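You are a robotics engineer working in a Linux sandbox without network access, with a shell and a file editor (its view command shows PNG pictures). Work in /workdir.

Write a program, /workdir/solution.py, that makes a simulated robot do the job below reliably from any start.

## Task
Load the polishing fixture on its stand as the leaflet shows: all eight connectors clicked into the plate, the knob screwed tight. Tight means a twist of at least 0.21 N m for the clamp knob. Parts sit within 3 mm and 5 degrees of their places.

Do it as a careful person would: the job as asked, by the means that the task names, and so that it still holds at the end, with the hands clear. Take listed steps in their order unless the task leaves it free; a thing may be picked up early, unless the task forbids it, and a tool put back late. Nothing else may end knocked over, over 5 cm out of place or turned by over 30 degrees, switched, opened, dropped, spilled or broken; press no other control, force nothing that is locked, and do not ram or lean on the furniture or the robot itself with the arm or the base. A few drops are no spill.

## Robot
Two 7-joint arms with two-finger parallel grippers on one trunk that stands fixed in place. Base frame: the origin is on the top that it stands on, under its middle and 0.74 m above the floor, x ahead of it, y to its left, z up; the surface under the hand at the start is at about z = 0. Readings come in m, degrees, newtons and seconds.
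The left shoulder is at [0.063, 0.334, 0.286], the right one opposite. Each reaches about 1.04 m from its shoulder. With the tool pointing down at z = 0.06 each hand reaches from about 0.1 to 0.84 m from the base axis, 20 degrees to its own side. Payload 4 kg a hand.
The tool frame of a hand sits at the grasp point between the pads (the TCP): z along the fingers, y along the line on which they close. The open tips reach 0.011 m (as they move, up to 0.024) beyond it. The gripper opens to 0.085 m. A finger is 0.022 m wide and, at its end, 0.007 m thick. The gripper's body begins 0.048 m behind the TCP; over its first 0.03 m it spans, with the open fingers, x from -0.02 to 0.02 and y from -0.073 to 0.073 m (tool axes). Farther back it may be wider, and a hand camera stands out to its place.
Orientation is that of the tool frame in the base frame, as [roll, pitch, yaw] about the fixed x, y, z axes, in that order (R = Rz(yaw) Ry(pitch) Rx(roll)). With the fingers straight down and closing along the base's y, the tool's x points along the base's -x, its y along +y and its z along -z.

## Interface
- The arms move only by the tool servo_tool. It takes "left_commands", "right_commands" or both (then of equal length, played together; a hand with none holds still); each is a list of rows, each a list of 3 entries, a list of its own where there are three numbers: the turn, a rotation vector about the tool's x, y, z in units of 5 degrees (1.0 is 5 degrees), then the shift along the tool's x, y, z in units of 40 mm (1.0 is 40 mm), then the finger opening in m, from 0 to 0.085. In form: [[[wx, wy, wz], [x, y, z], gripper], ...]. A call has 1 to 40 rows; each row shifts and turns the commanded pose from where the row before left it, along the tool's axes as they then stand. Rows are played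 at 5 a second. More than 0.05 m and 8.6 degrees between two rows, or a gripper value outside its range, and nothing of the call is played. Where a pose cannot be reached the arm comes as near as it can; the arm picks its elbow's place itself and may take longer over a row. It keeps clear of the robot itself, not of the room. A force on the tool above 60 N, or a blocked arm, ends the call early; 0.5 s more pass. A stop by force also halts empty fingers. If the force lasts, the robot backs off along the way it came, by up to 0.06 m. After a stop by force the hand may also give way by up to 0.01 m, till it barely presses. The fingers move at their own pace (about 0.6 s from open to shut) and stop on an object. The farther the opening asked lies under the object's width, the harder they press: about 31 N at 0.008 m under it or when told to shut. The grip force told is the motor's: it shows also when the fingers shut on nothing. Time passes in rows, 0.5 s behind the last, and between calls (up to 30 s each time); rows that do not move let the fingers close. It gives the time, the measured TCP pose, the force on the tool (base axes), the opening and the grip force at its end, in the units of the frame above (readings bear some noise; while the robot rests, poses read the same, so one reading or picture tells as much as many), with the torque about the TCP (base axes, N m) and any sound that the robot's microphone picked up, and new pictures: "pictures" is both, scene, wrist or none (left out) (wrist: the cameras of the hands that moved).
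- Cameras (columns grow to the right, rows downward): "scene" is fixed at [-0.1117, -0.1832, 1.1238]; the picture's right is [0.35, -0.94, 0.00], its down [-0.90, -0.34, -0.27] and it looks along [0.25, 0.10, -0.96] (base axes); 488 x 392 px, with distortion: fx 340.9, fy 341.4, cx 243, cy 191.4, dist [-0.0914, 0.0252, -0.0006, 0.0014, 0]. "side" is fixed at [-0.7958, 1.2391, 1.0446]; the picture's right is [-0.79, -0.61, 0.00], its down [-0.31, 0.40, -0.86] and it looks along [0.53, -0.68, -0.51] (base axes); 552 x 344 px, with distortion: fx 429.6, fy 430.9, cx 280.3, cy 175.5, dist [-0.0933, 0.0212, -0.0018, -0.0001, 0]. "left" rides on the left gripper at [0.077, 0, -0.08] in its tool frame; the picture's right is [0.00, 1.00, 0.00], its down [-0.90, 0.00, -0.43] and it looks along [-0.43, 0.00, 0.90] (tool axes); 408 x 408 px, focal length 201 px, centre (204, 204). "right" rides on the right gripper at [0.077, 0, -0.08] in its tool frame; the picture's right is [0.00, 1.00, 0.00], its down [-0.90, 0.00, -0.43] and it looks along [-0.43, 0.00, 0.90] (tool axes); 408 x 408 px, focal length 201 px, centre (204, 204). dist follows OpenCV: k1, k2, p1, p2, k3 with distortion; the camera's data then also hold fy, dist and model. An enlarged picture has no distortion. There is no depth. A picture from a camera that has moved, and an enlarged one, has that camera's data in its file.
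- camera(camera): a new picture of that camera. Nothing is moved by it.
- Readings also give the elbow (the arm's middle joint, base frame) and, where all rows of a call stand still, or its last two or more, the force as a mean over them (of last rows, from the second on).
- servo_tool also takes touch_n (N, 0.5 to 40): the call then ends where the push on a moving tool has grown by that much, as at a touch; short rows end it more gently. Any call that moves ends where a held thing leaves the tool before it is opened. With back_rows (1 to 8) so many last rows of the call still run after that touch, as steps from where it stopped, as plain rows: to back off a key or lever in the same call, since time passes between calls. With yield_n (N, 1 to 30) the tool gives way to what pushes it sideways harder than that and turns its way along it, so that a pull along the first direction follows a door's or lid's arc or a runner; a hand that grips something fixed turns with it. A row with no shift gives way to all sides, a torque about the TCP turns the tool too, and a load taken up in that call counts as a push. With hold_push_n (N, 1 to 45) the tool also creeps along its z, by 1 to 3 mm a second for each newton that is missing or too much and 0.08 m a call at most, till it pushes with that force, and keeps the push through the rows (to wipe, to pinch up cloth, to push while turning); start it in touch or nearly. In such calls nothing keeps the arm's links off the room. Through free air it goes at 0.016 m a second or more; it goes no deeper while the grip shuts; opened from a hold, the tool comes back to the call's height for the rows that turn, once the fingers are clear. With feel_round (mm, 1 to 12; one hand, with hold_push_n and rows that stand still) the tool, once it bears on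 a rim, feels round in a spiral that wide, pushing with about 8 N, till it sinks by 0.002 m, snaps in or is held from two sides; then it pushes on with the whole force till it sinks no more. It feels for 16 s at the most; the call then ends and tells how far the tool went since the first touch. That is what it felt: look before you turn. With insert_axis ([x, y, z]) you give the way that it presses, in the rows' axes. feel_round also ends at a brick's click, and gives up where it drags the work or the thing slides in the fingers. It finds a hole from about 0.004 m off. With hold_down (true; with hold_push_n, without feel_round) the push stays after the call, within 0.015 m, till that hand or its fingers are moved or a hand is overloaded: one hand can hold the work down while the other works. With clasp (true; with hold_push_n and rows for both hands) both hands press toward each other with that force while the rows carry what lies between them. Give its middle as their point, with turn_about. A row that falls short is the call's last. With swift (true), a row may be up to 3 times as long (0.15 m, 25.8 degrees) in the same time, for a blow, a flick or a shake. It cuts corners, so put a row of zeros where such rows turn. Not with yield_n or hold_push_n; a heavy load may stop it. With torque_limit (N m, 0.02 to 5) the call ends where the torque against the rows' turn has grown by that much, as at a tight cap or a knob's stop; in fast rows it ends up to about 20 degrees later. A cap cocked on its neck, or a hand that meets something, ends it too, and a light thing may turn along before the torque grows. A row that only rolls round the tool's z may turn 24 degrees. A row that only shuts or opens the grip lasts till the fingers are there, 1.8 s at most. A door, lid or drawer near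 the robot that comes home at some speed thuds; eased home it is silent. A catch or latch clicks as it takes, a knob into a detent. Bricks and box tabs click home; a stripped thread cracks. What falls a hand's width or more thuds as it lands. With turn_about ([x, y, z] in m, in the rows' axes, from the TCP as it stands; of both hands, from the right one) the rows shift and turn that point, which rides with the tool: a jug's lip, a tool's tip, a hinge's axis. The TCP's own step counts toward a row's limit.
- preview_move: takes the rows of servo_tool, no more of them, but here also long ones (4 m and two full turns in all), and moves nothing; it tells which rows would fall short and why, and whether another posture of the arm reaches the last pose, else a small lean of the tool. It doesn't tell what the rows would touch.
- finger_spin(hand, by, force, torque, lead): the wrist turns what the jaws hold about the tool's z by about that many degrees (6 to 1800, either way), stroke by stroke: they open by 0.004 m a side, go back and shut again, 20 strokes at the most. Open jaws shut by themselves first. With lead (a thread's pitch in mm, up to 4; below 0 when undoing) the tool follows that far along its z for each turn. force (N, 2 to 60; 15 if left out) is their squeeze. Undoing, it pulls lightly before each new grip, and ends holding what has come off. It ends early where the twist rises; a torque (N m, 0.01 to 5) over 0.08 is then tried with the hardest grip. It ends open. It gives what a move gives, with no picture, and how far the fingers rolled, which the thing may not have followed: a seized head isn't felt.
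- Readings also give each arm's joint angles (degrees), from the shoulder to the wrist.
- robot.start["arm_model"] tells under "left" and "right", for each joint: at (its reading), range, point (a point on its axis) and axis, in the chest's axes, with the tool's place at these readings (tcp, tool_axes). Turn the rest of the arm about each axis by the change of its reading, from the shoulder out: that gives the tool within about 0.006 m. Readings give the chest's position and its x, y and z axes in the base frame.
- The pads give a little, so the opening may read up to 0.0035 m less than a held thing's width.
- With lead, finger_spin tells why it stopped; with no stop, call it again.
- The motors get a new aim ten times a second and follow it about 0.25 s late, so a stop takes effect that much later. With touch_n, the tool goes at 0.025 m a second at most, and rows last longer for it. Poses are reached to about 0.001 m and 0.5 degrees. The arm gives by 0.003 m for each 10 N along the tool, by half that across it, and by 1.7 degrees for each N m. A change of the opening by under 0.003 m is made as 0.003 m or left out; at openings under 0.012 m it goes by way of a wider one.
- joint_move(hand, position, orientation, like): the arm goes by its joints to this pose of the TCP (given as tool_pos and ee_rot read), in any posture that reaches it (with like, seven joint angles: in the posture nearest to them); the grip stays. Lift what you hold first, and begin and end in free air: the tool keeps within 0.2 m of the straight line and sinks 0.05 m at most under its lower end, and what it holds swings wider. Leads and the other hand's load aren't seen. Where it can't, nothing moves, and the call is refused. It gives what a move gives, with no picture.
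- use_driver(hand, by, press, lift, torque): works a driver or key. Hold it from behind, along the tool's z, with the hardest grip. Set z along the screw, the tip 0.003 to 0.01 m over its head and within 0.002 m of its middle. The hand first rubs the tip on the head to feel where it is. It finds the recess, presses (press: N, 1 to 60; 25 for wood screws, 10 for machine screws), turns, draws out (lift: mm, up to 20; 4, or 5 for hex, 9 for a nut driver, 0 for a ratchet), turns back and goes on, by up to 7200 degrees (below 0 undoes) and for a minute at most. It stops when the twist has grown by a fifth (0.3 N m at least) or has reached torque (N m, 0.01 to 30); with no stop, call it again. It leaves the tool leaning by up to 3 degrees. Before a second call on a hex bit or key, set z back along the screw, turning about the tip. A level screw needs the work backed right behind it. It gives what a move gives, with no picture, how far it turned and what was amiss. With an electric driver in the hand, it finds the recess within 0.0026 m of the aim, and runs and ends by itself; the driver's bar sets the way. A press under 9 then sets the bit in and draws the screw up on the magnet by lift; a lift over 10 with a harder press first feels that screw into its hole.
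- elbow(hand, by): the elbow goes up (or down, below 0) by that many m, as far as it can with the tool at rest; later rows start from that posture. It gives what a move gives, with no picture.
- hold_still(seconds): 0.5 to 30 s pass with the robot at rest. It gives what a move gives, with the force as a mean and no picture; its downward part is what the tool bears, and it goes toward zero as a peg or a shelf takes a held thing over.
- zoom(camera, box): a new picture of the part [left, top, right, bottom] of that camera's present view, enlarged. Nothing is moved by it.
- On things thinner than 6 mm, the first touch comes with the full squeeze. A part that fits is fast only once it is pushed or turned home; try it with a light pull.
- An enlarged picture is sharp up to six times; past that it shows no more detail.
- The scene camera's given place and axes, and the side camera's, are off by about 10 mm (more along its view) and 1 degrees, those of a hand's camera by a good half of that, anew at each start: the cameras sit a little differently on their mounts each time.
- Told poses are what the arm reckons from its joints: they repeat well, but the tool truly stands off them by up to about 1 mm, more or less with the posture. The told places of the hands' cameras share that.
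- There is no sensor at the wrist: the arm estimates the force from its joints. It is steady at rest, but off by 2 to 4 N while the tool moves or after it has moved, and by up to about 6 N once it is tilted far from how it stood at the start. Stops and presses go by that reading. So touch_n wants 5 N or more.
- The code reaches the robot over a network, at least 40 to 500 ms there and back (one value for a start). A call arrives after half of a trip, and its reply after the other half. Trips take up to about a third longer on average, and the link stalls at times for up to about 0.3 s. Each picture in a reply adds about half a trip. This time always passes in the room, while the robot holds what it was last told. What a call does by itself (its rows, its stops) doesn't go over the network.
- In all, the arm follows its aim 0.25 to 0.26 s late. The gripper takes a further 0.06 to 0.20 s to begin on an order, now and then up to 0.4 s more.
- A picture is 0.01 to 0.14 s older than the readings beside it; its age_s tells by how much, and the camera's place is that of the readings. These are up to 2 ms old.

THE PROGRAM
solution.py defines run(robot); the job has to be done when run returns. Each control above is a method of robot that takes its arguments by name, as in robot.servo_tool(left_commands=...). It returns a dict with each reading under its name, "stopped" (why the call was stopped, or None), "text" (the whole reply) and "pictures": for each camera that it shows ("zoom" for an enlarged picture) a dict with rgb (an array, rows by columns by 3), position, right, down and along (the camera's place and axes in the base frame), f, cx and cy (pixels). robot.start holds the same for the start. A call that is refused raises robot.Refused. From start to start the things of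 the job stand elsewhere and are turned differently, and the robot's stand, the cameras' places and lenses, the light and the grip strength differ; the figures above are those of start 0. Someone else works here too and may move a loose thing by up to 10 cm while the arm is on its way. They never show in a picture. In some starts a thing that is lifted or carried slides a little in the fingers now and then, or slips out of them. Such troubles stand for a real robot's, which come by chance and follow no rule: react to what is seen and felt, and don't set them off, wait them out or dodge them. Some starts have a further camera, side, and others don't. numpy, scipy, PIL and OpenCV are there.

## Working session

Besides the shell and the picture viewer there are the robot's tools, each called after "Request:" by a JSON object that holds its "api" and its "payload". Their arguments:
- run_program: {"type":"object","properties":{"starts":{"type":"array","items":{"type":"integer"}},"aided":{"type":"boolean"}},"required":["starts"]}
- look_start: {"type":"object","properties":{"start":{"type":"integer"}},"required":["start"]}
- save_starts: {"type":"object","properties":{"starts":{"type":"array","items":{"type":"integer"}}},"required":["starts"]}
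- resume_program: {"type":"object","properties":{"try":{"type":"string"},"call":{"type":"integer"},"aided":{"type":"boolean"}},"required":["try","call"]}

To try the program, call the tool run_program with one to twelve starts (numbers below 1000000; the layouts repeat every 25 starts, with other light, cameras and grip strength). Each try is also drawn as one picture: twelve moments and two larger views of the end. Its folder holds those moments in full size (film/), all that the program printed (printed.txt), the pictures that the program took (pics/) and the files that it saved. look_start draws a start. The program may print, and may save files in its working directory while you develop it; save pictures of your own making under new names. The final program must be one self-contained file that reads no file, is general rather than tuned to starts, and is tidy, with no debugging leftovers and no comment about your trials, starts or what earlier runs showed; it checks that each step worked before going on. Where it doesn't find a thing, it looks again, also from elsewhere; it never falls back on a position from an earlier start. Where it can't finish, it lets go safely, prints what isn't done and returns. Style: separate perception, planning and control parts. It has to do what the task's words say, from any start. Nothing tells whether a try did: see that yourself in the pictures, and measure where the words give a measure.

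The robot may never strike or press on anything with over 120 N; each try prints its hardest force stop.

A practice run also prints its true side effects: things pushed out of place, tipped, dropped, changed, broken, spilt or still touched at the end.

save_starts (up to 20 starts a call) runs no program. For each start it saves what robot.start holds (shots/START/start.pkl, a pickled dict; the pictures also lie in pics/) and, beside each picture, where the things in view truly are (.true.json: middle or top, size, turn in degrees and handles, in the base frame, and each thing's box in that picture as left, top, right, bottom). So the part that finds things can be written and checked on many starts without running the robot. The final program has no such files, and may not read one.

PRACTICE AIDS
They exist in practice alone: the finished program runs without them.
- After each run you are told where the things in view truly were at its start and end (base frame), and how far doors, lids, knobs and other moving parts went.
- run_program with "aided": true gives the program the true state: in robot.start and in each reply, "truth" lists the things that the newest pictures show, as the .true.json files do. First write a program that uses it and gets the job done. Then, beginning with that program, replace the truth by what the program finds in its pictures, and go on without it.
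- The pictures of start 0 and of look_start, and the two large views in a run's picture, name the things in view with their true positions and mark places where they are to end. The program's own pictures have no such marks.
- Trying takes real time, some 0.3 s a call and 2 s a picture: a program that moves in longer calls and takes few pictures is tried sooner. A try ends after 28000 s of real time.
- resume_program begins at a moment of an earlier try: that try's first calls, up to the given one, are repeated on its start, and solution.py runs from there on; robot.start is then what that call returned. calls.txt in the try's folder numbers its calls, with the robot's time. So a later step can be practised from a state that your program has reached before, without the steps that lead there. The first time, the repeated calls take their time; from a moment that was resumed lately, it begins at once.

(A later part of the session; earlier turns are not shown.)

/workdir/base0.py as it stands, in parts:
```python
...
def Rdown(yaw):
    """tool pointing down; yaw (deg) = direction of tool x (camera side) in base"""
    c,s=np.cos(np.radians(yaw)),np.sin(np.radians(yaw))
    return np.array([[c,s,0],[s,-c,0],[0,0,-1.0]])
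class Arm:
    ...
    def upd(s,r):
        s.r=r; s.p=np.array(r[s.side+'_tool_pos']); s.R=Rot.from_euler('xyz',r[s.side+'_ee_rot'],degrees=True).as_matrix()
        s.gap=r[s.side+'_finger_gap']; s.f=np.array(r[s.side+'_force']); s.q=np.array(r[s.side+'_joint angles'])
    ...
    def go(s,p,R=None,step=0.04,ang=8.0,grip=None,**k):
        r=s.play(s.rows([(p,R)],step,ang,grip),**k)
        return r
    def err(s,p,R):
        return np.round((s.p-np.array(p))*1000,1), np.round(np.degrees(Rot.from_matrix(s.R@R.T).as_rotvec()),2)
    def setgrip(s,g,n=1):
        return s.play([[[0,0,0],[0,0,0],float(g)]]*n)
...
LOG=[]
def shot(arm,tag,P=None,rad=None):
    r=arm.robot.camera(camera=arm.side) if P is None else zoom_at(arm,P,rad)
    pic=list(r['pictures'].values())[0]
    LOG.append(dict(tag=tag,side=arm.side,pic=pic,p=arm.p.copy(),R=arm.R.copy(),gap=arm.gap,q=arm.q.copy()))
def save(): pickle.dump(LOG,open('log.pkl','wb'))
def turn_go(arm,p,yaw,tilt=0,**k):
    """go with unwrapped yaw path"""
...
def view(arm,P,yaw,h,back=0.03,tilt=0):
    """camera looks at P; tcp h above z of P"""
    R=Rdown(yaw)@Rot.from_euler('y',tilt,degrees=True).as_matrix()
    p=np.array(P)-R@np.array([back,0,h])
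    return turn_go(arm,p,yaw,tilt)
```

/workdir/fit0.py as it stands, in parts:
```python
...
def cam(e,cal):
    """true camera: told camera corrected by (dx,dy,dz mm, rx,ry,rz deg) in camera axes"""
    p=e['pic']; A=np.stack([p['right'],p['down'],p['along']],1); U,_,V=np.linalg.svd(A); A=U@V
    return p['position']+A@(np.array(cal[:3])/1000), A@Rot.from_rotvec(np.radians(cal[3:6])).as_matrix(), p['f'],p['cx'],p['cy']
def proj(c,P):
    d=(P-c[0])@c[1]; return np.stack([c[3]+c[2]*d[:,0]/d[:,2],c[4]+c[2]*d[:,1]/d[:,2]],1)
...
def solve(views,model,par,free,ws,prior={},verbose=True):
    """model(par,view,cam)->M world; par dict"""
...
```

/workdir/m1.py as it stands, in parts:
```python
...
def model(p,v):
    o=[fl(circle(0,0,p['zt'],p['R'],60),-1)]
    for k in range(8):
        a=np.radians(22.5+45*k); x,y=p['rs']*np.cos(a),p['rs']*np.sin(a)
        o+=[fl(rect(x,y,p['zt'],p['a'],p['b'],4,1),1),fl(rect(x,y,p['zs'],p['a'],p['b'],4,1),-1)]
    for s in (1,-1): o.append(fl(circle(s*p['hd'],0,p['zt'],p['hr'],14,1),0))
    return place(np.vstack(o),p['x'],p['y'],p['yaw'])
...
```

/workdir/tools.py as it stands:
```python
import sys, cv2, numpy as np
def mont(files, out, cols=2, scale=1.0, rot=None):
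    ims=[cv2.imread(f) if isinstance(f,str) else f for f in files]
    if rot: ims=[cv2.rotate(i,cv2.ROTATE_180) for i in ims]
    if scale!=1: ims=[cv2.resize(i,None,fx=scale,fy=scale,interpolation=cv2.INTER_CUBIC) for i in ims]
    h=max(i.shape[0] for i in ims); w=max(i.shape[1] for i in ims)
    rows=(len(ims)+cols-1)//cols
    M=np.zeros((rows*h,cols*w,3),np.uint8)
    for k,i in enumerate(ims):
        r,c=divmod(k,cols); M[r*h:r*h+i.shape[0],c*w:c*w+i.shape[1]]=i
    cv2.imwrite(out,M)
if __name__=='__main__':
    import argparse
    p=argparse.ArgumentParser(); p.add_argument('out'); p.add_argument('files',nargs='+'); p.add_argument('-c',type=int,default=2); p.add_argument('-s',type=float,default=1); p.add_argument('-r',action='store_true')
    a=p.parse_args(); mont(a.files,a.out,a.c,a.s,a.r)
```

Request:
{"api": "run_program", "payload": {"starts": [0]}}

```text
start 0: the program ran to its end; ended at 30 s after 22 calls; force stops 0; side effects: none; picture: runs/005_start0/film.png
truly, at the start (base frame, m): polishing plate middle [0.221, 0.239, 0.047], turned 32.0 degrees; boot guide middle [0.197, 0.452, 0.015], turned -12.0 degrees; large ring weight middle [0.296, -0.411, 0.007], turned -36.0 degrees; small ring weight middle [0.011, -0.189, 0.007], turned -132.0 degrees; cured connector middle [0.213, -0.131, 0.036], turned -86.0 degrees; cured connector middle [0.216, -0.173, 0.036], turned -86.0 degrees; cured connector middle [0.219, -0.215, 0.036], turned -86.0 degrees; cured connector middle [0.221, -0.257, 0.036], turned -86.0 degrees; cured connector middle [0.341, -0.121, 0.036], turned -112.0 degrees; cured connector middle [0.326, -0.16, 0.036], turned -112.0 degrees; cured connector middle [0.31, -0.199, 0.036], turned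 -112.0 degrees; cured connector middle [0.295, -0.238, 0.036], turned -112.0 degrees; clamp knob middle [0.121, -0.059, 0.009], turned -91.0 degrees; leaflet middle [0.509, -0.003, 0.133], turned -93.0 degrees; far connector holder middle [0.318, -0.179, 0.009], turned -112.0 degrees; near connector holder middle [0.217, -0.194, 0.009], turned -86.0 degrees
truly, at the end (base frame, m): polishing plate middle [0.221, 0.239, 0.047], turned 32.0 degrees; boot guide middle [0.197, 0.452, 0.015], turned -12.0 degrees; large ring weight middle [0.296, -0.411, 0.007], turned -36.0 degrees; small ring weight middle [0.011, -0.189, 0.007], turned -132.0 degrees; cured connector middle [0.213, -0.131, 0.036], turned -86.0 degrees; cured connector middle [0.216, -0.173, 0.036], turned -86.0 degrees; cured connector middle [0.219, -0.215, 0.036], turned -86.0 degrees; cured connector middle [0.221, -0.257, 0.036], turned -86.0 degrees; cured connector middle [0.341, -0.121, 0.036], turned -112.0 degrees; cured connector middle [0.326, -0.16, 0.036], turned -112.0 degrees; cured connector middle [0.31, -0.199, 0.036], turned -112.0 degrees; cured connector middle [0.295, -0.238, 0.036], turned -112.0 degrees; clamp knob middle [0.121, -0.059, 0.009], turned -91.0 degrees; leaflet middle [0.509, -0.003, 0.133], turned -93.0 degrees
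PREVIEW right [array([ 0.2, -0.2,  0.3]), array([ 0.011, -0.189,  0.2  ]), array([ 0.011, -0.189,  0.012])] {'stopped': None, 'text': 'right hand would fall short: row 4 (row 4: joint 4 at its end (1 is at the shoulder); short by 0.151 m and 0.0 degrees; no clear posture reaches the last pose from here; it does with the tool turned by [-17.0, -25.0, 0.0] degrees about the base axes)', 'right hand would fall short': 'row 4 (row 4: joint 4 at its end (1 is at the shoulder); short by 0.151 m and 0.0 degrees; no clear posture reaches the last pose from here; it does with the tool turned by [-17.0, -25.0, 0.0] degrees about the base axes)'}
PREVIEW left [array([ 0.2, -0.1,  0.3]), array([ 0.011, -0.189,  0.2  ]), array([ 0.011, -0.189,  0.012])] {'stopped': None, 'text': 'every row is in reach', 'every row is in reach': ''}
PREVIEW left [array([0.2, 0.1, 0.3]), array([0.05, 0.  , 0.3 ])] {'stopped': None, 'text': 'every row is in reach', 'every row is in reach': ''}
PREVIEW left [array([0.3, 0.1, 0.3])] {'stopped': None, 'text': 'every row is in reach', 'every row is in reach': ''}
left 3.6 [0.3 0.1 0.3] 270 0 [0.  0.1 0.6] [-0.1 -0.1  0. ] [ 4.220e+01  4.400e+00 -1.500e+00  1.032e+02  1.000e-01  7.220e+01
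  4.630e+01]
t: 13.4
left_tool_pos: [0.3001, 0.1, 0.3005]
left_ee_rot: [-179.9, -0.1, -90.0]
left_force: [1.9, 0.0, 1.1]
left_torque: [-0.07, 0.25, 0.09]
left_finger_gap: 0.0851
left_finger_force: 0.0
left_joint angles: [42.2, 4.5, -1.5, 103.2, 0.1, 72.2, 46.3]
left_elbow: [0.088, 0.3121, 0.7049]
right_tool_pos: [0.3001, -0.1443, 0.3947]
right_ee_rot: [-179.7, 64.5, -89.5]
right_force: [-1.3, 1.7, -0.8]
right_torque: [-0.02, -0.14, -0.02]
right_finger_gap: 0.0851
right_finger_force: 0.1
right_joint angles: [-7.9, -0.4, 13.6, 125.1, -57.0, 91.6, -49.8]
right_elbow: [0.0581, -0.335, 0.7069]
chest position: [0.0001, -0.0001, 0.2859]
chest axes: [[1.0, 0.0, 0.0], [0.0, 1.0, 0.0], [0.0, 0.0, 1.0]]
left 20.9 [0.3 0.1 0.3] 360 0 [0.1 0.  0.4] [ 0.1  0.2 -0.1] [ 45.2   4.6   1.9 103.1  -0.3  72.6 -43.1]
left 25.2 [0.33 0.25 0.35] 330 0 [-0.2  0.4 -0.3] [ 0. -0.  0.] [ 31.5  -4.6  14.  102.9   1.1  81.6  12.2]
```

```bash
cd /workdir; python3 - <<'EOF'
import pickle, cv2, glob
from tools import mont
from fit0 import *
L=pickle.load(open('runs/005_start0/log.pkl','rb'))
ims=[]
for i,e in enumerate(L):
    im=cv2.cvtColor(e['pic']['rgb'],cv2.COLOR_RGB2BGR).copy(); c=cam(e,[0]*6)
    im=(255*(im/255.)**0.6).astype(np.uint8)
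    im=cv2.resize(im,None,fx=1.4,fy=1.4,interpolation=cv2.INTER_CUBIC)
    def line(a,b,col): u=proj(c,np.array([a,b]))*1.4; cv2.line(im,tuple(u[0].astype(int)),tuple(u[1].astype(int)),col,1)
    if 'Lp' in e:
        ax=e['LR'][:,0] if e['tag']=='side0' else e['LR'][:,1]; 
        ax=np.array([1.,0,0])
        for k in range(-10,11,2): line(e['Lp']+ax*k/100+[0,0,-.04],e['Lp']+ax*k/100+[0,0,.22],(0,0,255) if k==0 else (0,200,200))
        for k in range(-4,23,2): line(e['Lp']-ax*.1+[0,0,k/100],e['Lp']+ax*.1+[0,0,k/100],(0,0,255) if k%10==0 else (0,200,200))
    if e['tag']=='mast':
        line([0,0,0],[0,0,.45],(0,0,255))
        for z in (0,.1,.2,.3,.4): line([-.05,0,z],[.05,0,z],(0,0,255)); line([0,-.05,z],[0,.05,z],(255,0,0))
    im=cv2.rotate(im,cv2.ROTATE_180)
    cv2.putText(im,f"{i} {e['tag']}",(3,18),0,0.6,(0,0,255),2); ims.append(im)
ims=[i for k,i in enumerate(ims) if k!=4]
mont(ims,'v/a.png',3)
print(sorted(glob.glob('runs/005_start0/pics/*.png')))
EOF
```

```text
['runs/005_start0/pics/000_left.png', 'runs/005_start0/pics/000_right.png', 'runs/005_start0/pics/000_scene.png', 'runs/005_start0/pics/000_side.png', 'runs/005_start0/pics/008_zoom.png', 'runs/005_start0/pics/010_zoom.png', 'runs/005_start0/pics/012_zoom.png', 'runs/005_start0/pics/015_zoom.png', 'runs/005_start0/pics/016_right.png', 'runs/005_start0/pics/017_side.png', 'runs/005_start0/pics/018_zoom.png', 'runs/005_start0/pics/023_right.png', 'runs/005_start0/pics/025_right.png']
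```

View /workdir/v/a.png

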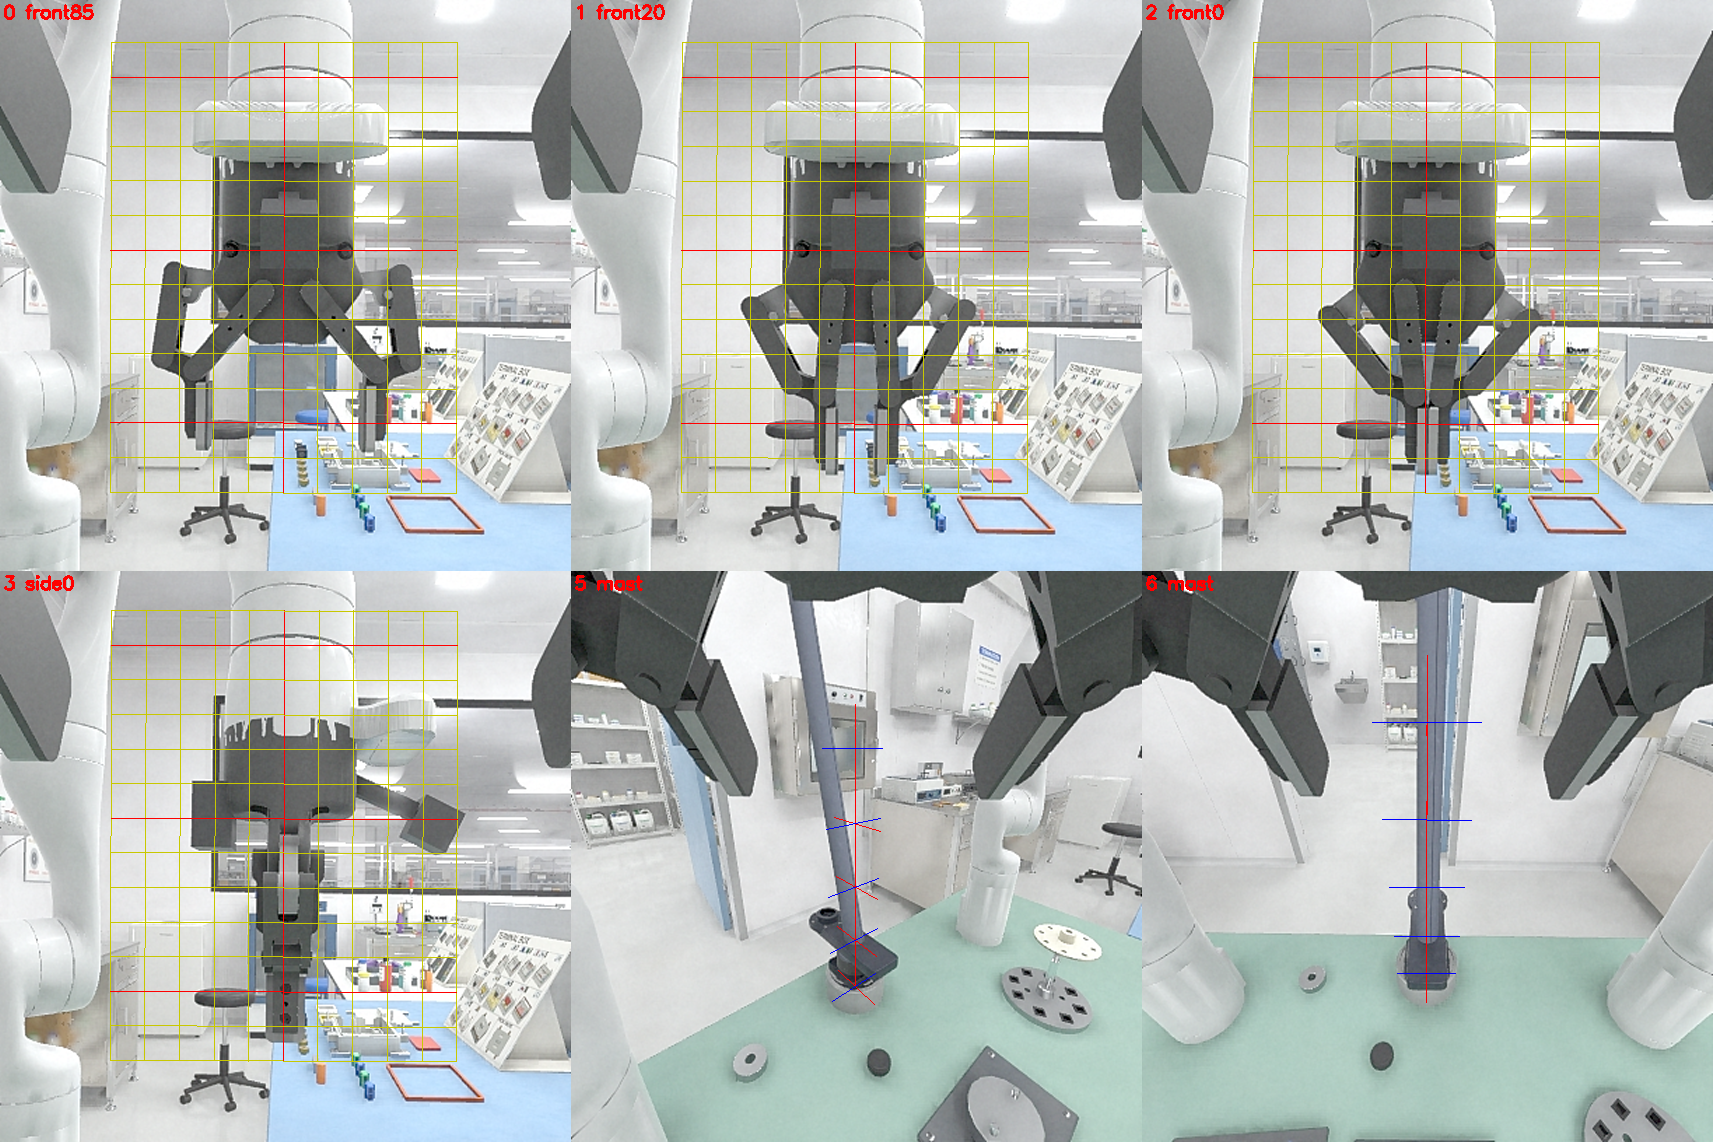

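```bash
cd /workdir
mkdir -p src; cat > src/kin_test.py <<'EOF'
def rotations(axis, angles):
    k = np.array([[0, -axis[2], axis[1]], [axis[2], 0, -axis[0]], [-axis[1], axis[0], 0]])
    a = np.radians(angles)[..., None, None]
    return np.eye(3) + np.sin(a) * k + (1 - np.cos(a)) * (k @ k)

class Kinematics:
    def __init__(self, model, chest):
        self.limits = np.array(model['range'], float)
        self.axes = np.array(model['axis'], float)
        self.axes /= np.linalg.norm(self.axes, axis=1)[:, None]
        self.points = np.array(model['point'], float) + chest
        self.home = np.eye(4)
        self.home[:3, :3] = Rot.from_matrix(np.array(model['tool_axes']).T).as_matrix()
        self.home[:3, 3] = np.array(model['tcp']) + chest
        tool, points, axes = self.forward(-np.array([model['at']]))
        self.home, self.points, self.axes = tool[0], points[0], axes[0]
        self.wrist_length = np.linalg.norm(self.home[:3, 3] - self.points[5])
        self.upper = self.points[3, 2] - self.points[1, 2]
        self.fore = self.points[5, 2] - self.points[3, 2]
    def forward(self, q, count=7):
        n = len(q)
        turn, shift = np.tile(np.eye(3), (n, 1, 1)), np.zeros((n, 3))
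        points, axes = np.zeros((n, 7, 3)), np.zeros((n, 7, 3))
        for j in range(7):
            points[:, j] = turn @ self.points[j] + shift
            axes[:, j] = turn @ self.axes[j]
            if j < count:
                turn = turn @ rotations(self.axes[j], q[:, j])
                shift = points[:, j] - turn @ self.points[j]
        tool = np.tile(np.eye(4), (n, 1, 1))
        tool[:, :3, :3] = turn @ self.home[:3, :3]
        tool[:, :3, 3] = turn @ self.home[:3, 3] + shift
        return tool, points, axes
    def inverse(self, poses, twist):
        wrist = poses[:, :3, 3] - self.wrist_length * poses[:, :3, 2]
        d = wrist - self.points[1]
        span = np.linalg.norm(d, axis=1)
        sign = np.sign(self.axes[:, 2])
        bend = np.arccos(np.clip((span ** 2 - self.upper ** 2 - self.fore ** 2) / (2 * self.upper * self.fore), -1, 0.995))
        t = np.radians(twist) * sign[2]
        ahead, aside, along = self.fore * np.sin(bend) * np.cos(t), self.fore * np.sin(bend) * np.sin(t), self.upper + self.fore * np.cos(bend)
        flat = np.sqrt(np.maximum(d[:, 0] ** 2 + d[:, 1] ** 2 - aside ** 2, 1e-6))
        q = np.zeros((len(poses), 7))
        q[:, 0] = sign[0] * np.degrees(np.arctan2(d[:, 1], d[:, 0]) - np.arctan2(aside, flat))
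        q[:, 1] = np.degrees(np.arctan2(flat, d[:, 2]) - np.arctan2(ahead, along))
        q[:, 2], q[:, 3] = twist, np.degrees(bend)
        for _ in range(4):
            _, points, axes = self.forward(q, 4)
            jac = np.cross(axes[:, [0, 1, 3]], points[:, 5:6] - points[:, [0, 1, 3]])
            step = np.linalg.solve(jac @ jac.transpose(0, 2, 1) + 1e-6 * np.eye(3), jac @ (wrist - points[:, 5])[..., None])
            q[:, [0, 1, 3]] += np.clip(np.degrees(step[..., 0]), -15, 15)
        tool, points, _ = self.forward(q, 4)
        rest = self.home[:3, :3] @ tool[:, :3, :3].transpose(0, 2, 1) @ poses[:, :3, :3] @ self.home[:3, :3].T
        q[:, 4] = sign[4] * np.degrees(np.arctan2(rest[:, 1, 2], rest[:, 0, 2]))
        q[:, 5] = np.degrees(np.arccos(np.clip(rest[:, 2, 2], -1, 1)))
        q[:, 6] = sign[6] * np.degrees(np.arctan2(rest[:, 2, 1], -rest[:, 2, 0]))
        q[:, 0] = (q[:, 0] + 180) % 360 - 180
        return q, np.linalg.norm(wrist - points[:, 5], axis=1) < 1e-3
EOF
cat > t.py <<'EOF'
import numpy as np, pickle, time
from scipy.spatial.transform import Rotation as Rot
np.set_printoptions(precision=4,suppress=True,linewidth=160)
exec(open('src/kin_test.py').read())
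d=pickle.load(open('shots/0/start.pkl','rb'))
for s in ('left','right'):
    K=Kinematics(d['arm_model'][s],np.array(d['chest position'])); print(K.points,K.axes,K.home,K.wrist_length,K.upper,K.fore)
    q=np.array([d[s+'_joint angles']]); T=K.forward(q)[0]; print(K.inverse(T,q[:,2]),q)
K=Kinematics(d['arm_model']['left'],np.array(d['chest position']))
L=pickle.load(open('runs/004_start0/log.pkl','rb'))
q=np.array([e['q'] for e in L]); T=K.forward(q)[0]; print(np.abs(T[:,:3,3]-np.array([e['p'] for e in L])).max(0)); print(np.abs(K.inverse(T,q[:,2])[0]-q).max(0))
EOF
python3 t.py
```

```text
[[0.0601 0.3299 0.1576]
 [0.0601 0.3353 0.2859]
 [0.0601 0.3416 0.4963]
 [0.0601 0.3353 0.7067]
 [0.06   0.3289 0.9151]
 [0.0601 0.3287 1.0211]
 [0.0601 0.3286 1.1885]] [[ 0.      0.     -1.    ]
 [ 0.0001  1.      0.    ]
 [ 0.      0.0001  1.    ]
 [ 0.0001  1.     -0.    ]
 [-0.0001  0.      1.    ]
 [ 0.0001  1.      0.    ]
 [-0.0001  0.      1.    ]] [[-1.     -0.0001 -0.0001  0.0601]
 [ 0.0001 -1.      0.      0.3286]
 [-0.0001  0.      1.      1.3306]
 [ 0.      0.      0.      1.    ]] 0.3095002909970244 0.4207927235607705 0.3143848241332434
(array([[ 33.8143,  29.3917, -10.5   ,  55.1164,   5.1998,  95.7843, 137.4894]]), array([ True])) [[ 33.8  29.4 -10.5  55.1   5.2  95.8 137.5]]
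[[ 0.0601 -0.3301  0.1576]
 [ 0.0601 -0.3354  0.2859]
 [ 0.0601 -0.3419  0.4963]
 [ 0.0601 -0.3355  0.7067]
 [ 0.0601 -0.329   0.9151]
 [ 0.0601 -0.3289  1.0211]
 [ 0.06   -0.3286  1.1886]] [[ 0.      0.      1.    ]
 [ 0.      1.      0.    ]
 [ 0.     -0.0001 -1.    ]
 [ 0.0001  1.     -0.0001]
 [ 0.     -0.0001 -1.    ]
 [ 0.0001  1.     -0.0001]
 [ 0.     -0.     -1.    ]] [[-1.     -0.     -0.      0.0601]
 [ 0.     -1.      0.     -0.3286]
 [-0.      0.      1.      1.3306]
 [ 0.      0.      0.      1.    ]] 0.30950007936103907 0.4208216561186225 0.31433603767775176
(array([[ 82.7176, -11.0229,  65.3   , 103.1307,  10.088 ,  81.6373, 160.7187]]), array([ True])) [[110.5 -32.6  65.3 103.1  29.3  91.6 131.8]]
[0.0006 0.0006 0.0004]
[0.0568 0.0163 0.     0.0498 0.0338 0.0324 0.0509]
```

```bash
cd /workdir; cat > exp.py <<'EOF'
def T_(p,R):
    T=np.eye(4); T[:3,:3]=R; T[:3,3]=p; return T
def run(robot):
    np.set_printoptions(precision=1,suppress=True,linewidth=160)
    A={s:Arm(robot,s) for s in ('left','right')}
    K={s:Kinematics(robot.start['arm_model'][s],np.array(robot.start['chest position'])) for s in A}
    tt=[0]
    def jm(s,p,yaw,tilt=0,tw=0):
        a=A[s]; R=Rdown(yaw)@Rot.from_euler('y',tilt,degrees=True).as_matrix(); q,ok=K[s].inverse(T_(p,R)[None],np.array([float(tw)])); q0=a.q.copy(); w=time.time()
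        try: r=robot.joint_move(hand=s,position=list(map(float,p)),orientation=list(map(float,Rot.from_matrix(R).as_euler('xyz',degrees=True))),like=list(map(float,q[0])))
        except robot.Refused as e: print('refused',p,q[0],e); return
        a.upd(r); print(s,p,yaw,tilt,'dt %.1f real %.1f'%(r['t']-tt[0],time.time()-w),'dq',q[0]-q0,'qerr',a.q-q[0],*a.err(p,R),r['stopped'],[k for k in r if k not in robot.start]); tt[0]=r['t']
    jm('left',[0.40,0.2,0.36],200)
    jm('left',[0.40,0.2,0.36],210)
    jm('left',[0.40,0.2,0.36],300)
    jm('left',[0.40,0.2,0.36],300,0,30)
    jm('left',[0.35,0.4,0.2],300)
    jm('left',[0.35,0.4,0.12],300)
    jm('left',[0.35,0.4,0.11],300)
    jm('left',[0.25,0.4,0.12],20,25)
    jm('left',[0.3,0.1,0.12],300)
    jm('left',[0.3,0.1,0.12],140)
    jm('left',[0.3,0.1,0.12],130)
    jm('left',[0.1,0.0,0.12],330)
    jm('left',[0.011,-0.189,0.1],290)
    jm('left',[-0.03,0.0,0.2],290)
    jm('left',[0.35,0.4,0.3],0)
    jm('right',[0.3,-0.3,0.2],0)
    jm('right',[0.2,-0.35,0.12],-5,30)
    jm('right',[0.2,-0.35,0.12],160,-30)
    jm('right',[0.25,0.0,0.2],60)
    a=A['right']
    for step,ang in ((0.04,8),(0.02,4)):
      for p,y in (([0.25,-0.15,0.2],150),([0.25,0,0.2],60)):
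        w=time.time(); r=a.go(p,Rdown(y),step,ang); print('servo',step,'dt %.1f real %.1f'%(r['t']-tt[0],time.time()-w),a.q,*a.err(p,Rdown(y))); tt[0]=r['t']
    w=time.time(); robot.camera(camera='right'); print('pic',time.time()-w)
    w=time.time(); robot.zoom(camera='right',box=[100,100,200,200]); print('zoom',time.time()-w)
    w=time.time(); robot.camera(camera='scene'); print('scene',time.time()-w)
    w=time.time(); robot.hold_still(seconds=10); print('still',time.time()-w)
EOF
cat base0.py src/kin_test.py exp.py > solution.py
```

```text
(no output)
```

Request:
{"api": "run_program", "payload": {"starts": [0]}}

```text
start 0: the program ran to its end; ended at 82 s after 27 calls; force stops 0; side effects: none; picture: runs/006_start0/film.png
truly, at the start (base frame, m): polishing plate middle [0.221, 0.239, 0.047], turned 32.0 degrees; boot guide middle [0.197, 0.452, 0.015], turned -12.0 degrees; large ring weight middle [0.296, -0.411, 0.007], turned -36.0 degrees; small ring weight middle [0.011, -0.189, 0.007], turned -132.0 degrees; cured connector middle [0.213, -0.131, 0.036], turned -86.0 degrees; cured connector middle [0.216, -0.173, 0.036], turned -86.0 degrees; cured connector middle [0.219, -0.215, 0.036], turned -86.0 degrees; cured connector middle [0.221, -0.257, 0.036], turned -86.0 degrees; cured connector middle [0.341, -0.121, 0.036], turned -112.0 degrees; cured connector middle [0.326, -0.16, 0.036], turned -112.0 degrees; cured connector middle [0.31, -0.199, 0.036], turned -112.0 degrees; cured connector middle [0.295, -0.238, 0.036], turned -112.0 degrees; clamp knob middle [0.121, -0.059, 0.009], turned -91.0 degrees; leaflet middle [0.509, -0.003, 0.133], turned -93.0 degrees; far connector holder middle [0.318,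 -0.179, 0.009], turned -112.0 degrees; near connector holder middle [0.217, -0.194, 0.009], turned -86.0 degrees
truly, at the end (base frame, m): polishing plate middle [0.221, 0.239, 0.047], turned 32.0 degrees; boot guide middle [0.197, 0.452, 0.015], turned -12.0 degrees; large ring weight middle [0.296, -0.411, 0.007], turned -36.0 degrees; small ring weight middle [0.011, -0.189, 0.007], turned -132.0 degrees; cured connector middle [0.213, -0.131, 0.036], turned -86.0 degrees; cured connector middle [0.216, -0.173, 0.036], turned -86.0 degrees; cured connector middle [0.219, -0.215, 0.036], turned -86.0 degrees; cured connector middle [0.221, -0.257, 0.036], turned -86.0 degrees; cured connector middle [0.341, -0.121, 0.036], turned -112.0 degrees; cured connector middle [0.326, -0.16, 0.036], turned -112.0 degrees; cured connector middle [0.31, -0.199, 0.036], turned -112.0 degrees; cured connector middle [0.295, -0.238, 0.036], turned -112.0 degrees; clamp knob middle [0.121, -0.059, 0.009], turned -91.0 degrees; near connector holder middle [0.217, -0.194, 0.009], turned -86.0 degrees; far connector holder middle [0.318, -0.179, 0.009], turned -112.0 degrees; leaflet middle [0.509, -0.003, 0.133], turned -93.0 degrees
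2] 300 0 dt 1.7 real 5.8 dq [ -0.4   9.8  -0.7   7.8   0.2 -17.6  -0.2] qerr [ 0.3  0.   0.5 -0.  -0.3  0.1  0.4] [-0.4  0.1 -0.2] [-0.1  0.1  0.1] None []
left [0.35, 0.4, 0.11] 300 0 dt 0.8 real 2.6 dq [-0.3  1.5 -0.5  0.8  0.3 -2.4 -0.4] qerr [ 0.2  0.   0.4 -0.1 -0.4  0.2  0.4] [-0.2  0.3  0.2] [-0.1  0.1  0.1] None []
refused [0.25, 0.4, 0.12] [ -21.7    0.     0.   166.8 -176.6   11.9  178.2] it found no way there; nothing moved
left [0.3, 0.1, 0.12] 300 0 dt 3.7 real 11.1 dq [ 57.2   1.8  -0.4  -6.4   0.4   4.5 -57.8] qerr [-2.6  0.2 -3.1 -0.1  1.6 -0.1 -1.7] [ 0.3 -0.2 -0.4] [-0.1  0.   0.1] None []
left [0.3, 0.1, 0.12] 140 0 dt 8.7 real 25.0 dq [  2.6  -0.2   3.1   0.1  -1.6   0.1 161.7] qerr [-3.9  0.3 -4.6 -0.1  2.3 -0.1 -2.5] [ 0.1 -0.1 -0.4] [-0.1  0.1  0.3] None []
left [0.3, 0.1, 0.12] 130 0 dt 18.1 real 52.8 dq [   3.9   -0.3    4.6    0.1   -2.3    0.1 -347.5] qerr [ 1.8 -0.1  2.3  0.1 -1.3 -0.1  1.6] [ 0.  -0.2 -0.2] [-0.1 -0.1 -0.2] None []
left [0.1, 0.0, 0.12] 330 0 dt 6.7 real 19.2 dq [ 37.5   0.1  -2.3  -0.1   1.3   0.1 119.1] qerr [-0.8  0.2 -1.1 -0.2  0.8  0.2 -0.7] [ 0.2 -0.2 -0.2] [ 0.2 -0.1 -0.2] None []
left [0.011, -0.189, 0.1] 290 0 dt 2.5 real 7.7 dq [ 13.2  20.6   1.1 -35.4  -0.8  14.6  28.3] qerr [-0.5  0.  -0.9 -0.1  0.9 -0.  -0.8] [ 0.  -0.3 -0.1] [-0.1 -0.1  0. ] None []
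refused [-0.03, 0.0, 0.2] [105.1  12.3   0.  114.3  -0.   53.4 -35.1] it found no way there; nothing moved
refused [0.35, 0.4, 0.3] [-13.8  -0.1   0.  108.1  -0.   72.   13.8] it found no way there; nothing moved
refused [0.3, -0.3, 0.2] [  6.9  -0.4   0.  129.3   0.   51.1  -6.9] it found no way there; nothing moved
refused [0.2, -0.35, 0.12] [-160.    21.7    0.   184.   -81.2   12.3 -120.9] it found no way there; nothing moved
refused [0.2, -0.35, 0.12] [ 97.5  11.4   0.  177.7  78.5  26.9 -18.1] it found no way there; nothing moved
refused [0.25, 0.0, 0.2] [ 59.9  16.9   0.  107.8   0.   55.3   0.1] it found no way there; nothing moved
servo 0.04 dt 2.8 real 7.1 [117.9   2.9  79.1 128.1  -3.4  51.2 113.4] [ 0.6  0.1 -0.5] [-0.1 -0.3  0.1]
servo 0.04 dt 3.2 real 10.0 [104.5  20.6  62.2 113.7 -21.8  58.3  46.5] [  0.2 -31.3   0.4] [ 0.2  0.2 18.5]
servo 0.02 dt 4.2 real 11.7 [ 91.7   1.4  50.6 127.8  -1.5  51.3 110. ] [-0.1 -0.3  0.2] [0.1 0.  0.2]
servo 0.02 dt 4.3 real 13.6 [104.5  20.5  61.3 113.7 -20.6  58.   45.8] [  0.3 -32.2   0.1] [-0.5 -0.2 19.3]
pic 1.3385286331176758
zoom 1.0872225761413574
scene 1.2499306201934814
still 28.61967158317566
```

```bash
cd /workdir; head -12 runs/006_start0/printed.txt
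```

```text
left [0.4, 0.2, 0.36] 200 0 dt 2.3 real 5.3 dq [-13.1 -22.4  10.5  34.1  -5.2 -12.    1.8] qerr [-2.4 -0.2 -2.8  0.2  0.4 -0.3 -0.3] [-0.4  0.5  0.3] [-0.1 -0.3 -0.1] None []
left [0.4, 0.2, 0.36] 210 0 dt 1.2 real 3.3 dq [ 2.4  0.2  2.8 -0.2 -0.4  0.3 -9.7] qerr [-2.   0.2 -2.1 -0.2  0.1  0.1 -0.2] [ 0.2  0.3 -0.1] [-0.2  0.1  0.1] None []
left [0.4, 0.2, 0.36] 300 0 dt 5.3 real 14.0 dq [  2.   -0.2   2.1   0.2  -0.1  -0.1 -89.8] qerr [ 3.2 -0.1  3.8  0.1 -0.6  0.   0.9] [-0.2  0.1 -0.3] [-0.1  0.  -0.3] None []
left [0.4, 0.2, 0.36] 300 0 dt 2.0 real 6.7 dq [22.7  0.1 26.2  0.7 -2.9  0.1  3.4] qerr [-4.1 -0.1 -4.6 -0.1  0.4 -0.  -0.3] [ 0.   0.  -0.5] [-0.1  0.  -0.3] None []
left [0.35, 0.4, 0.2] 300 0 dt 3.3 real 9.7 dq [-56.3   0.1 -25.4  31.3   3.1 -32.   30.5] qerr [ 0.4 -0.1  0.7 -0.1 -0.2  0.1  0.2] [-0.6  0.1  0.2] [-0.1  0.   0.1] None []
left [0.35, 0.4, 0.12] 300 0 dt 1.7 real 5.8 dq [ -0.4   9.8  -0.7   7.8   0.2 -17.6  -0.2] qerr [ 0.3  0.   0.5 -0.  -0.3  0.1  0.4] [-0.4  0.1 -0.2] [-0.1  0.1  0.1] None []
left [0.35, 0.4, 0.11] 300 0 dt 0.8 real 2.6 dq [-0.3  1.5 -0.5  0.8  0.3 -2.4 -0.4] qerr [ 0.2  0.   0.4 -0.1 -0.4  0.2  0.4] [-0.2  0.3  0.2] [-0.1  0.1  0.1] None []
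refused [0.25, 0.4, 0.12] [ -21.7    0.     0.   166.8 -176.6   11.9  178.2] it found no way there; nothing moved
left [0.3, 0.1, 0.12] 300 0 dt 3.7 real 11.1 dq [ 57.2   1.8  -0.4  -6.4   0.4   4.5 -57.8] qerr [-2.6  0.2 -3.1 -0.1  1.6 -0.1 -1.7] [ 0.3 -0.2 -0.4] [-0.1  0.   0.1] None []
left [0.3, 0.1, 0.12] 140 0 dt 8.7 real 25.0 dq [  2.6  -0.2   3.1   0.1  -1.6   0.1 161.7] qerr [-3.9  0.3 -4.6 -0.1  2.3 -0.1 -2.5] [ 0.1 -0.1 -0.4] [-0.1  0.1  0.3] None []
left [0.3, 0.1, 0.12] 130 0 dt 18.1 real 52.8 dq [   3.9   -0.3    4.6    0.1   -2.3    0.1 -347.5] qerr [ 1.8 -0.1  2.3  0.1 -1.3 -0.1  1.6] [ 0.  -0.2 -0.2] [-0.1 -0.1 -0.2] None []
left [0.1, 0.0, 0.12] 330 0 dt 6.7 real 19.2 dq [ 37.5   0.1  -2.3  -0.1   1.3   0.1 119.1] qerr [-0.8  0.2 -1.1 -0.2  0.8  0.2 -0.7] [ 0.2 -0.2 -0.2] [ 0.2 -0.1 -0.2] None []
```

```bash
cd /workdir
cat > solution.py <<'EOF'
import time, pickle
def run(robot):
    w=time.time()
    out=[]
    for box in ([0,0,244,196],[244,0,488,196],[0,196,244,392],[244,196,488,392]):
        out.append(robot.zoom(camera='scene',box=box)['pictures']['zoom'])
    pickle.dump(out,open('log.pkl','wb'))
    robot.hold_still(seconds=6)
    print(w%1000,time.time()%1000)
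EOF
```

```text
(no output)
```

Request:
{"api": "run_program", "payload": {"starts": [2,7,14,16]}}

```text
start 2: the program ran to its end; ended at 8 s after 5 calls; force stops 0; side effects: none; picture: runs/007_start2/film.png
truly, at the start (base frame, m): polishing plate middle [0.054, -0.143, 0.047], turned 136.0 degrees; boot guide middle [-0.168, -0.096, 0.015], turned -99.0 degrees; large ring weight middle [0.371, -0.517, 0.007], turned 156.0 degrees; small ring weight middle [0.652, -0.332, 0.007], turned 144.0 degrees; cured connector middle [0.185, -0.364, 0.036], turned -25.0 degrees; cured connector middle [0.223, -0.382, 0.036], turned -25.0 degrees; cured connector middle [0.261, -0.4, 0.036], turned -25.0 degrees; cured connector middle [0.299, -0.418, 0.036], turned -25.0 degrees; cured connector middle [0.365, -0.379, 0.036], turned -19.0 degrees; cured connector middle [0.404, -0.392, 0.036], turned -19.0 degrees; cured connector middle [0.444, -0.406, 0.036], turned -19.0 degrees; cured connector middle [0.484, -0.419, 0.036], turned -19.0 degrees; clamp knob middle [0.358, -0.218, 0.009], turned -92.0 degrees; leaflet middle [0.461, -0.048, 0.133], turned -37.0 degrees; far connector holder middle [0.424, -0.399, 0.009], turned -19.0 degrees; near connector holder middle [0.242, -0.391, 0.009], turned -25.0 degrees
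truly, at the end (base frame, m): polishing plate middle [0.054, -0.143, 0.047], turned 136.0 degrees; boot guide middle [-0.168, -0.096, 0.015], turned -99.0 degrees; large ring weight middle [0.371, -0.517, 0.007], turned 156.0 degrees; small ring weight middle [0.652, -0.332, 0.007], turned 144.0 degrees; cured connector middle [0.185, -0.364, 0.036], turned -25.0 degrees; cured connector middle [0.223, -0.382, 0.036], turned -25.0 degrees; cured connector middle [0.261, -0.4, 0.036], turned -25.0 degrees; cured connector middle [0.299, -0.418, 0.036], turned -25.0 degrees; cured connector middle [0.365, -0.379, 0.036], turned -19.0 degrees; cured connector middle [0.404, -0.392, 0.036], turned -19.0 degrees; cured connector middle [0.444, -0.406, 0.036], turned -19.0 degrees; cured connector middle [0.484, -0.419, 0.036], turned -19.0 degrees; clamp knob middle [0.358, -0.218, 0.009], turned -92.0 degrees; leaflet middle [0.461, -0.048, 0.133], turned -37.0 degrees; far connector holder middle [0.424, -0.399, 0.009], turned -19.0 degrees; near connector holder middle [0.242, -0.391, 0.009], turned -25.0 degrees
276.09761476516724 293.35509967803955

start 7: the program ran to its end; ended at 10 s after 5 calls; force stops 0; side effects: none; picture: runs/007_start7/film.png
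truly, at the start (base frame, m): polishing plate middle [0.243, 0.027, 0.047], turned -50.0 degrees; boot guide middle [0.358, 0.27, 0.015], turned 83.0 degrees; large ring weight middle [0.214, -0.611, 0.007], turned 75.0 degrees; small ring weight middle [0.422, -0.524, 0.007], turned 133.0 degrees; cured connector middle [0.15, -0.315, 0.036], turned -79.0 degrees; cured connector middle [0.158, -0.356, 0.036], turned -79.0 degrees; cured connector middle [0.166, -0.398, 0.036], turned -79.0 degrees; cured connector middle [0.174, -0.439, 0.036], turned -79.0 degrees; cured connector middle [0.284, -0.377, 0.036], turned -75.0 degrees; cured connector middle [0.295, -0.418, 0.036], turned -75.0 degrees; cured connector middle [0.306, -0.458, 0.036], turned -75.0 degrees; cured connector middle [0.317, -0.499, 0.036], turned -75.0 degrees; clamp knob middle [0.442, 0.014, 0.009], turned 85.0 degrees; leaflet middle [0.462, -0.242, 0.133], turned -92.0 degrees; far connector holder middle [0.3, -0.438, 0.009], turned -75.0 degrees; near connector holder middle [0.162, -0.377, 0.009], turned -79.0 degrees
truly, at the end (base frame, m): polishing plate middle [0.243, 0.027, 0.047], turned -50.0 degrees; boot guide middle [0.358, 0.27, 0.015], turned 83.0 degrees; large ring weight middle [0.214, -0.611, 0.007], turned 75.0 degrees; small ring weight middle [0.422, -0.524, 0.007], turned 133.0 degrees; cured connector middle [0.15, -0.315, 0.036], turned -79.0 degrees; cured connector middle [0.158, -0.356, 0.036], turned -79.0 degrees; cured connector middle [0.166, -0.398, 0.036], turned -79.0 degrees; cured connector middle [0.174, -0.439, 0.036], turned -79.0 degrees; cured connector middle [0.284, -0.377, 0.036], turned -75.0 degrees; cured connector middle [0.295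, -0.418, 0.036], turned -75.0 degrees; cured connector middle [0.306, -0.458, 0.036], turned -75.0 degrees; cured connector middle [0.317, -0.499, 0.036], turned -75.0 degrees; clamp knob middle [0.442, 0.014, 0.009], turned 85.0 degrees; leaflet middle [0.462, -0.242, 0.133], turned -92.0 degrees; far connector holder middle [0.3, -0.438, 0.009], turned -75.0 degrees; near connector holder middle [0.162, -0.377, 0.009], turned -79.0 degrees
271.321081161499 292.5257022380829

start 14: the program ran to its end; ended at 7 s after 5 calls; force stops 0; side effects: none; picture: runs/007_start14/film.png
truly, at the start (base frame, m): polishing plate middle [0.114, -0.095, 0.047], turned 20.0 degrees; boot guide middle [-0.092, -0.213, 0.015], turned 67.0 degrees; large ring weight middle [0.421, -0.588, 0.007], turned -149.0 degrees; small ring weight middle [0.486, -0.322, 0.007], turned -137.0 degrees; cured connector middle [0.299, -0.406, 0.036], turned -66.0 degrees; cured connector middle [0.316, -0.444, 0.036], turned -66.0 degrees; cured connector middle [0.333, -0.482, 0.036], turned -66.0 degrees; cured connector middle [0.351, -0.52, 0.036], turned -66.0 degrees; cured connector middle [0.404, -0.346, 0.036], turned -54.0 degrees; cured connector middle [0.429, -0.38, 0.036], turned -54.0 degrees; cured connector middle [0.454, -0.414, 0.036], turned -54.0 degrees; cured connector middle [0.478, -0.448, 0.036], turned -54.0 degrees; clamp knob middle [0.29, -0.137, 0.009], turned -178.0 degrees; far connector holder middle [0.441, -0.397, 0.009], turned -54.0 degrees; leaflet middle [0.382, 0.017, 0.133], turned -40.0 degrees; near connector holder middle [0.325, -0.463, 0.009], turned -66.0 degrees
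truly, at the end (base frame, m): polishing plate middle [0.114, -0.095, 0.047], turned 20.0 degrees; boot guide middle [-0.092, -0.213, 0.015], turned 67.0 degrees; large ring weight middle [0.421, -0.588, 0.007], turned -149.0 degrees; small ring weight middle [0.486, -0.322, 0.007], turned -137.0 degrees; cured connector middle [0.299, -0.406, 0.036], turned -66.0 degrees; cured connector middle [0.316, -0.444, 0.036], turned -66.0 degrees; cured connector middle [0.333, -0.482, 0.036], turned -66.0 degrees; cured connector middle [0.351, -0.52, 0.036], turned -66.0 degrees; cured connector middle [0.404, -0.346, 0.036], turned -54.0 degrees; cured connector middle [0.429, -0.38, 0.036], turned -54.0 degrees; cured connector middle [0.454, -0.414, 0.036], turned -54.0 degrees; cured connector middle [0.478, -0.448, 0.036], turned -54.0 degrees; clamp knob middle [0.29, -0.137, 0.009], turned -178.0 degrees; far connector holder middle [0.441, -0.397, 0.009], turned -54.0 degrees; leaflet middle [0.382, 0.017, 0.133], turned -40.0 degrees; near connector holder middle [0.325, -0.463, 0.009], turned -66.0 degrees
271.6914179325104 287.1364629268646

start 16: the program ran to its end; ended at 9 s after 5 calls; force stops 0; side effects: none; picture: runs/007_start16/film.png
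truly, at the start (base frame, m): polishing plate middle [0.22, -0.031, 0.047], turned -36.0 degrees; boot guide middle [0.124, 0.193, 0.015], turned -99.0 degrees; large ring weight middle [0.061, -0.485, 0.007], turned 95.0 degrees; small ring weight middle [0.394, -0.484, 0.007], turned -115.0 degrees; cured connector middle [0.187, -0.371, 0.036], turned -74.0 degrees; cured connector middle [0.198, -0.411, 0.036], turned -74.0 degrees; cured connector middle [0.21, -0.452, 0.036], turned -74.0 degrees; cured connector middle [0.222, -0.492, 0.036], turned -74.0 degrees; cured connector middle [0.344, -0.277, 0.036], turned -99.0 degrees; cured connector middle [0.338, -0.318, 0.036], turned -99.0 degrees; cured connector middle [0.331, -0.36, 0.036], turned -99.0 degrees; cured connector middle [0.324, -0.401, 0.036], turned -99.0 degrees; clamp knob middle [0.403, 0.05, 0.009], turned 79.0 degrees; leaflet middle [0.511, -0.196, 0.133], turned -91.0 degrees; near connector holder middle [0.204, -0.431, 0.009], turned -74.0 degrees; far connector holder middle [0.334, -0.339, 0.009], turned -99.0 degrees
truly, at the end (base frame, m): polishing plate middle [0.22, -0.031, 0.047], turned -36.0 degrees; boot guide middle [0.124, 0.193, 0.015], turned -99.0 degrees; large ring weight middle [0.061, -0.485, 0.007], turned 95.0 degrees; small ring weight middle [0.394, -0.484, 0.007], turned -115.0 degrees; cured connector middle [0.187, -0.371, 0.036], turned -74.0 degrees; cured connector middle [0.198, -0.411, 0.036], turned -74.0 degrees; cured connector middle [0.21, -0.452, 0.036], turned -74.0 degrees; cured connector middle [0.222, -0.492, 0.036], turned -74.0 degrees; cured connector middle [0.344, -0.277, 0.036], turned -99.0 degrees; cured connector middle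 [0.338, -0.318, 0.036], turned -99.0 degrees; cured connector middle [0.331, -0.36, 0.036], turned -99.0 degrees; cured connector middle [0.324, -0.401, 0.036], turned -99.0 degrees; clamp knob middle [0.403, 0.05, 0.009], turned 79.0 degrees; leaflet middle [0.511, -0.196, 0.133], turned -91.0 degrees; near connector holder middle [0.204, -0.431, 0.009], turned -74.0 degrees; far connector holder middle [0.334, -0.339, 0.009], turned -99.0 degrees
273.6385598182678 292.4813120365143
```

```bash
cd /workdir
cat > exp.py <<'EOF'
def run(robot):
    np.set_printoptions(precision=1,suppress=True,linewidth=160)
    import io,contextlib
    A={s:Arm(robot,s) for s in ('left','right')}
    PL=[np.array(t['centre']) for t in robot.start['truth'] if t['name']=='polishing plate'][0]; PL[2]=0.01
    def fingers(a,tag):
        for box in ([30,220,150,340],[258,220,378,340]):
            r=robot.zoom(camera=a.side,box=box); LOG.append(dict(tag=tag,side=a.side,pic=r['pictures']['zoom'],p=a.p.copy(),R=a.R.copy(),gap=a.gap))
        shot(a,tag+'full')
    for s in A: fingers(A[s],'start')
    with contextlib.redirect_stdout(io.StringIO()):
      for s,sy in (('left',0.335),('right',-0.335)):
        a=A[s]; az=np.degrees(np.arctan2(PL[1]-sy,PL[0]-0.06)); u=np.array([np.cos(np.radians(az)),np.sin(np.radians(az)),0])
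        P=PL+(0.05*u if s=='left' else 0)
        y0=az+360 if s=='left' else az
        turn_go(a,[P[0]+0.05,P[1],0.34],y0+(-80 if s=='left' else 80))
        sg=-1 if s=='left' else 1
        for dy,h,t in ((80,0.19,0),(0,0.19,0),(-80,0.19,0),(0,0.14,-25),(0,0.22,0)):
            view(a,P if t==0 else PL,y0+sg*dy,h,0.0,t); shot(a,'plate',PL,0.072)
        fingers(a,'open')
        a.setgrip(0.0,4); r=robot.zoom(camera=s,box=[144,200,264,320]); LOG.append(dict(tag='shut',side=s,pic=r['pictures']['zoom'],p=a.p.copy(),R=a.R.copy(),gap=a.gap))
        a.setgrip(0.085,4); fingers(a,'reopen')
        if s=='left': turn_go(a,[0.35,0.55,0.3],y0)
    LOG.append(dict(tag='truth',side='',truth=robot.start['truth']))
    save()
EOF
cat base0.py exp.py > solution.py
```

```text
(no output)
```

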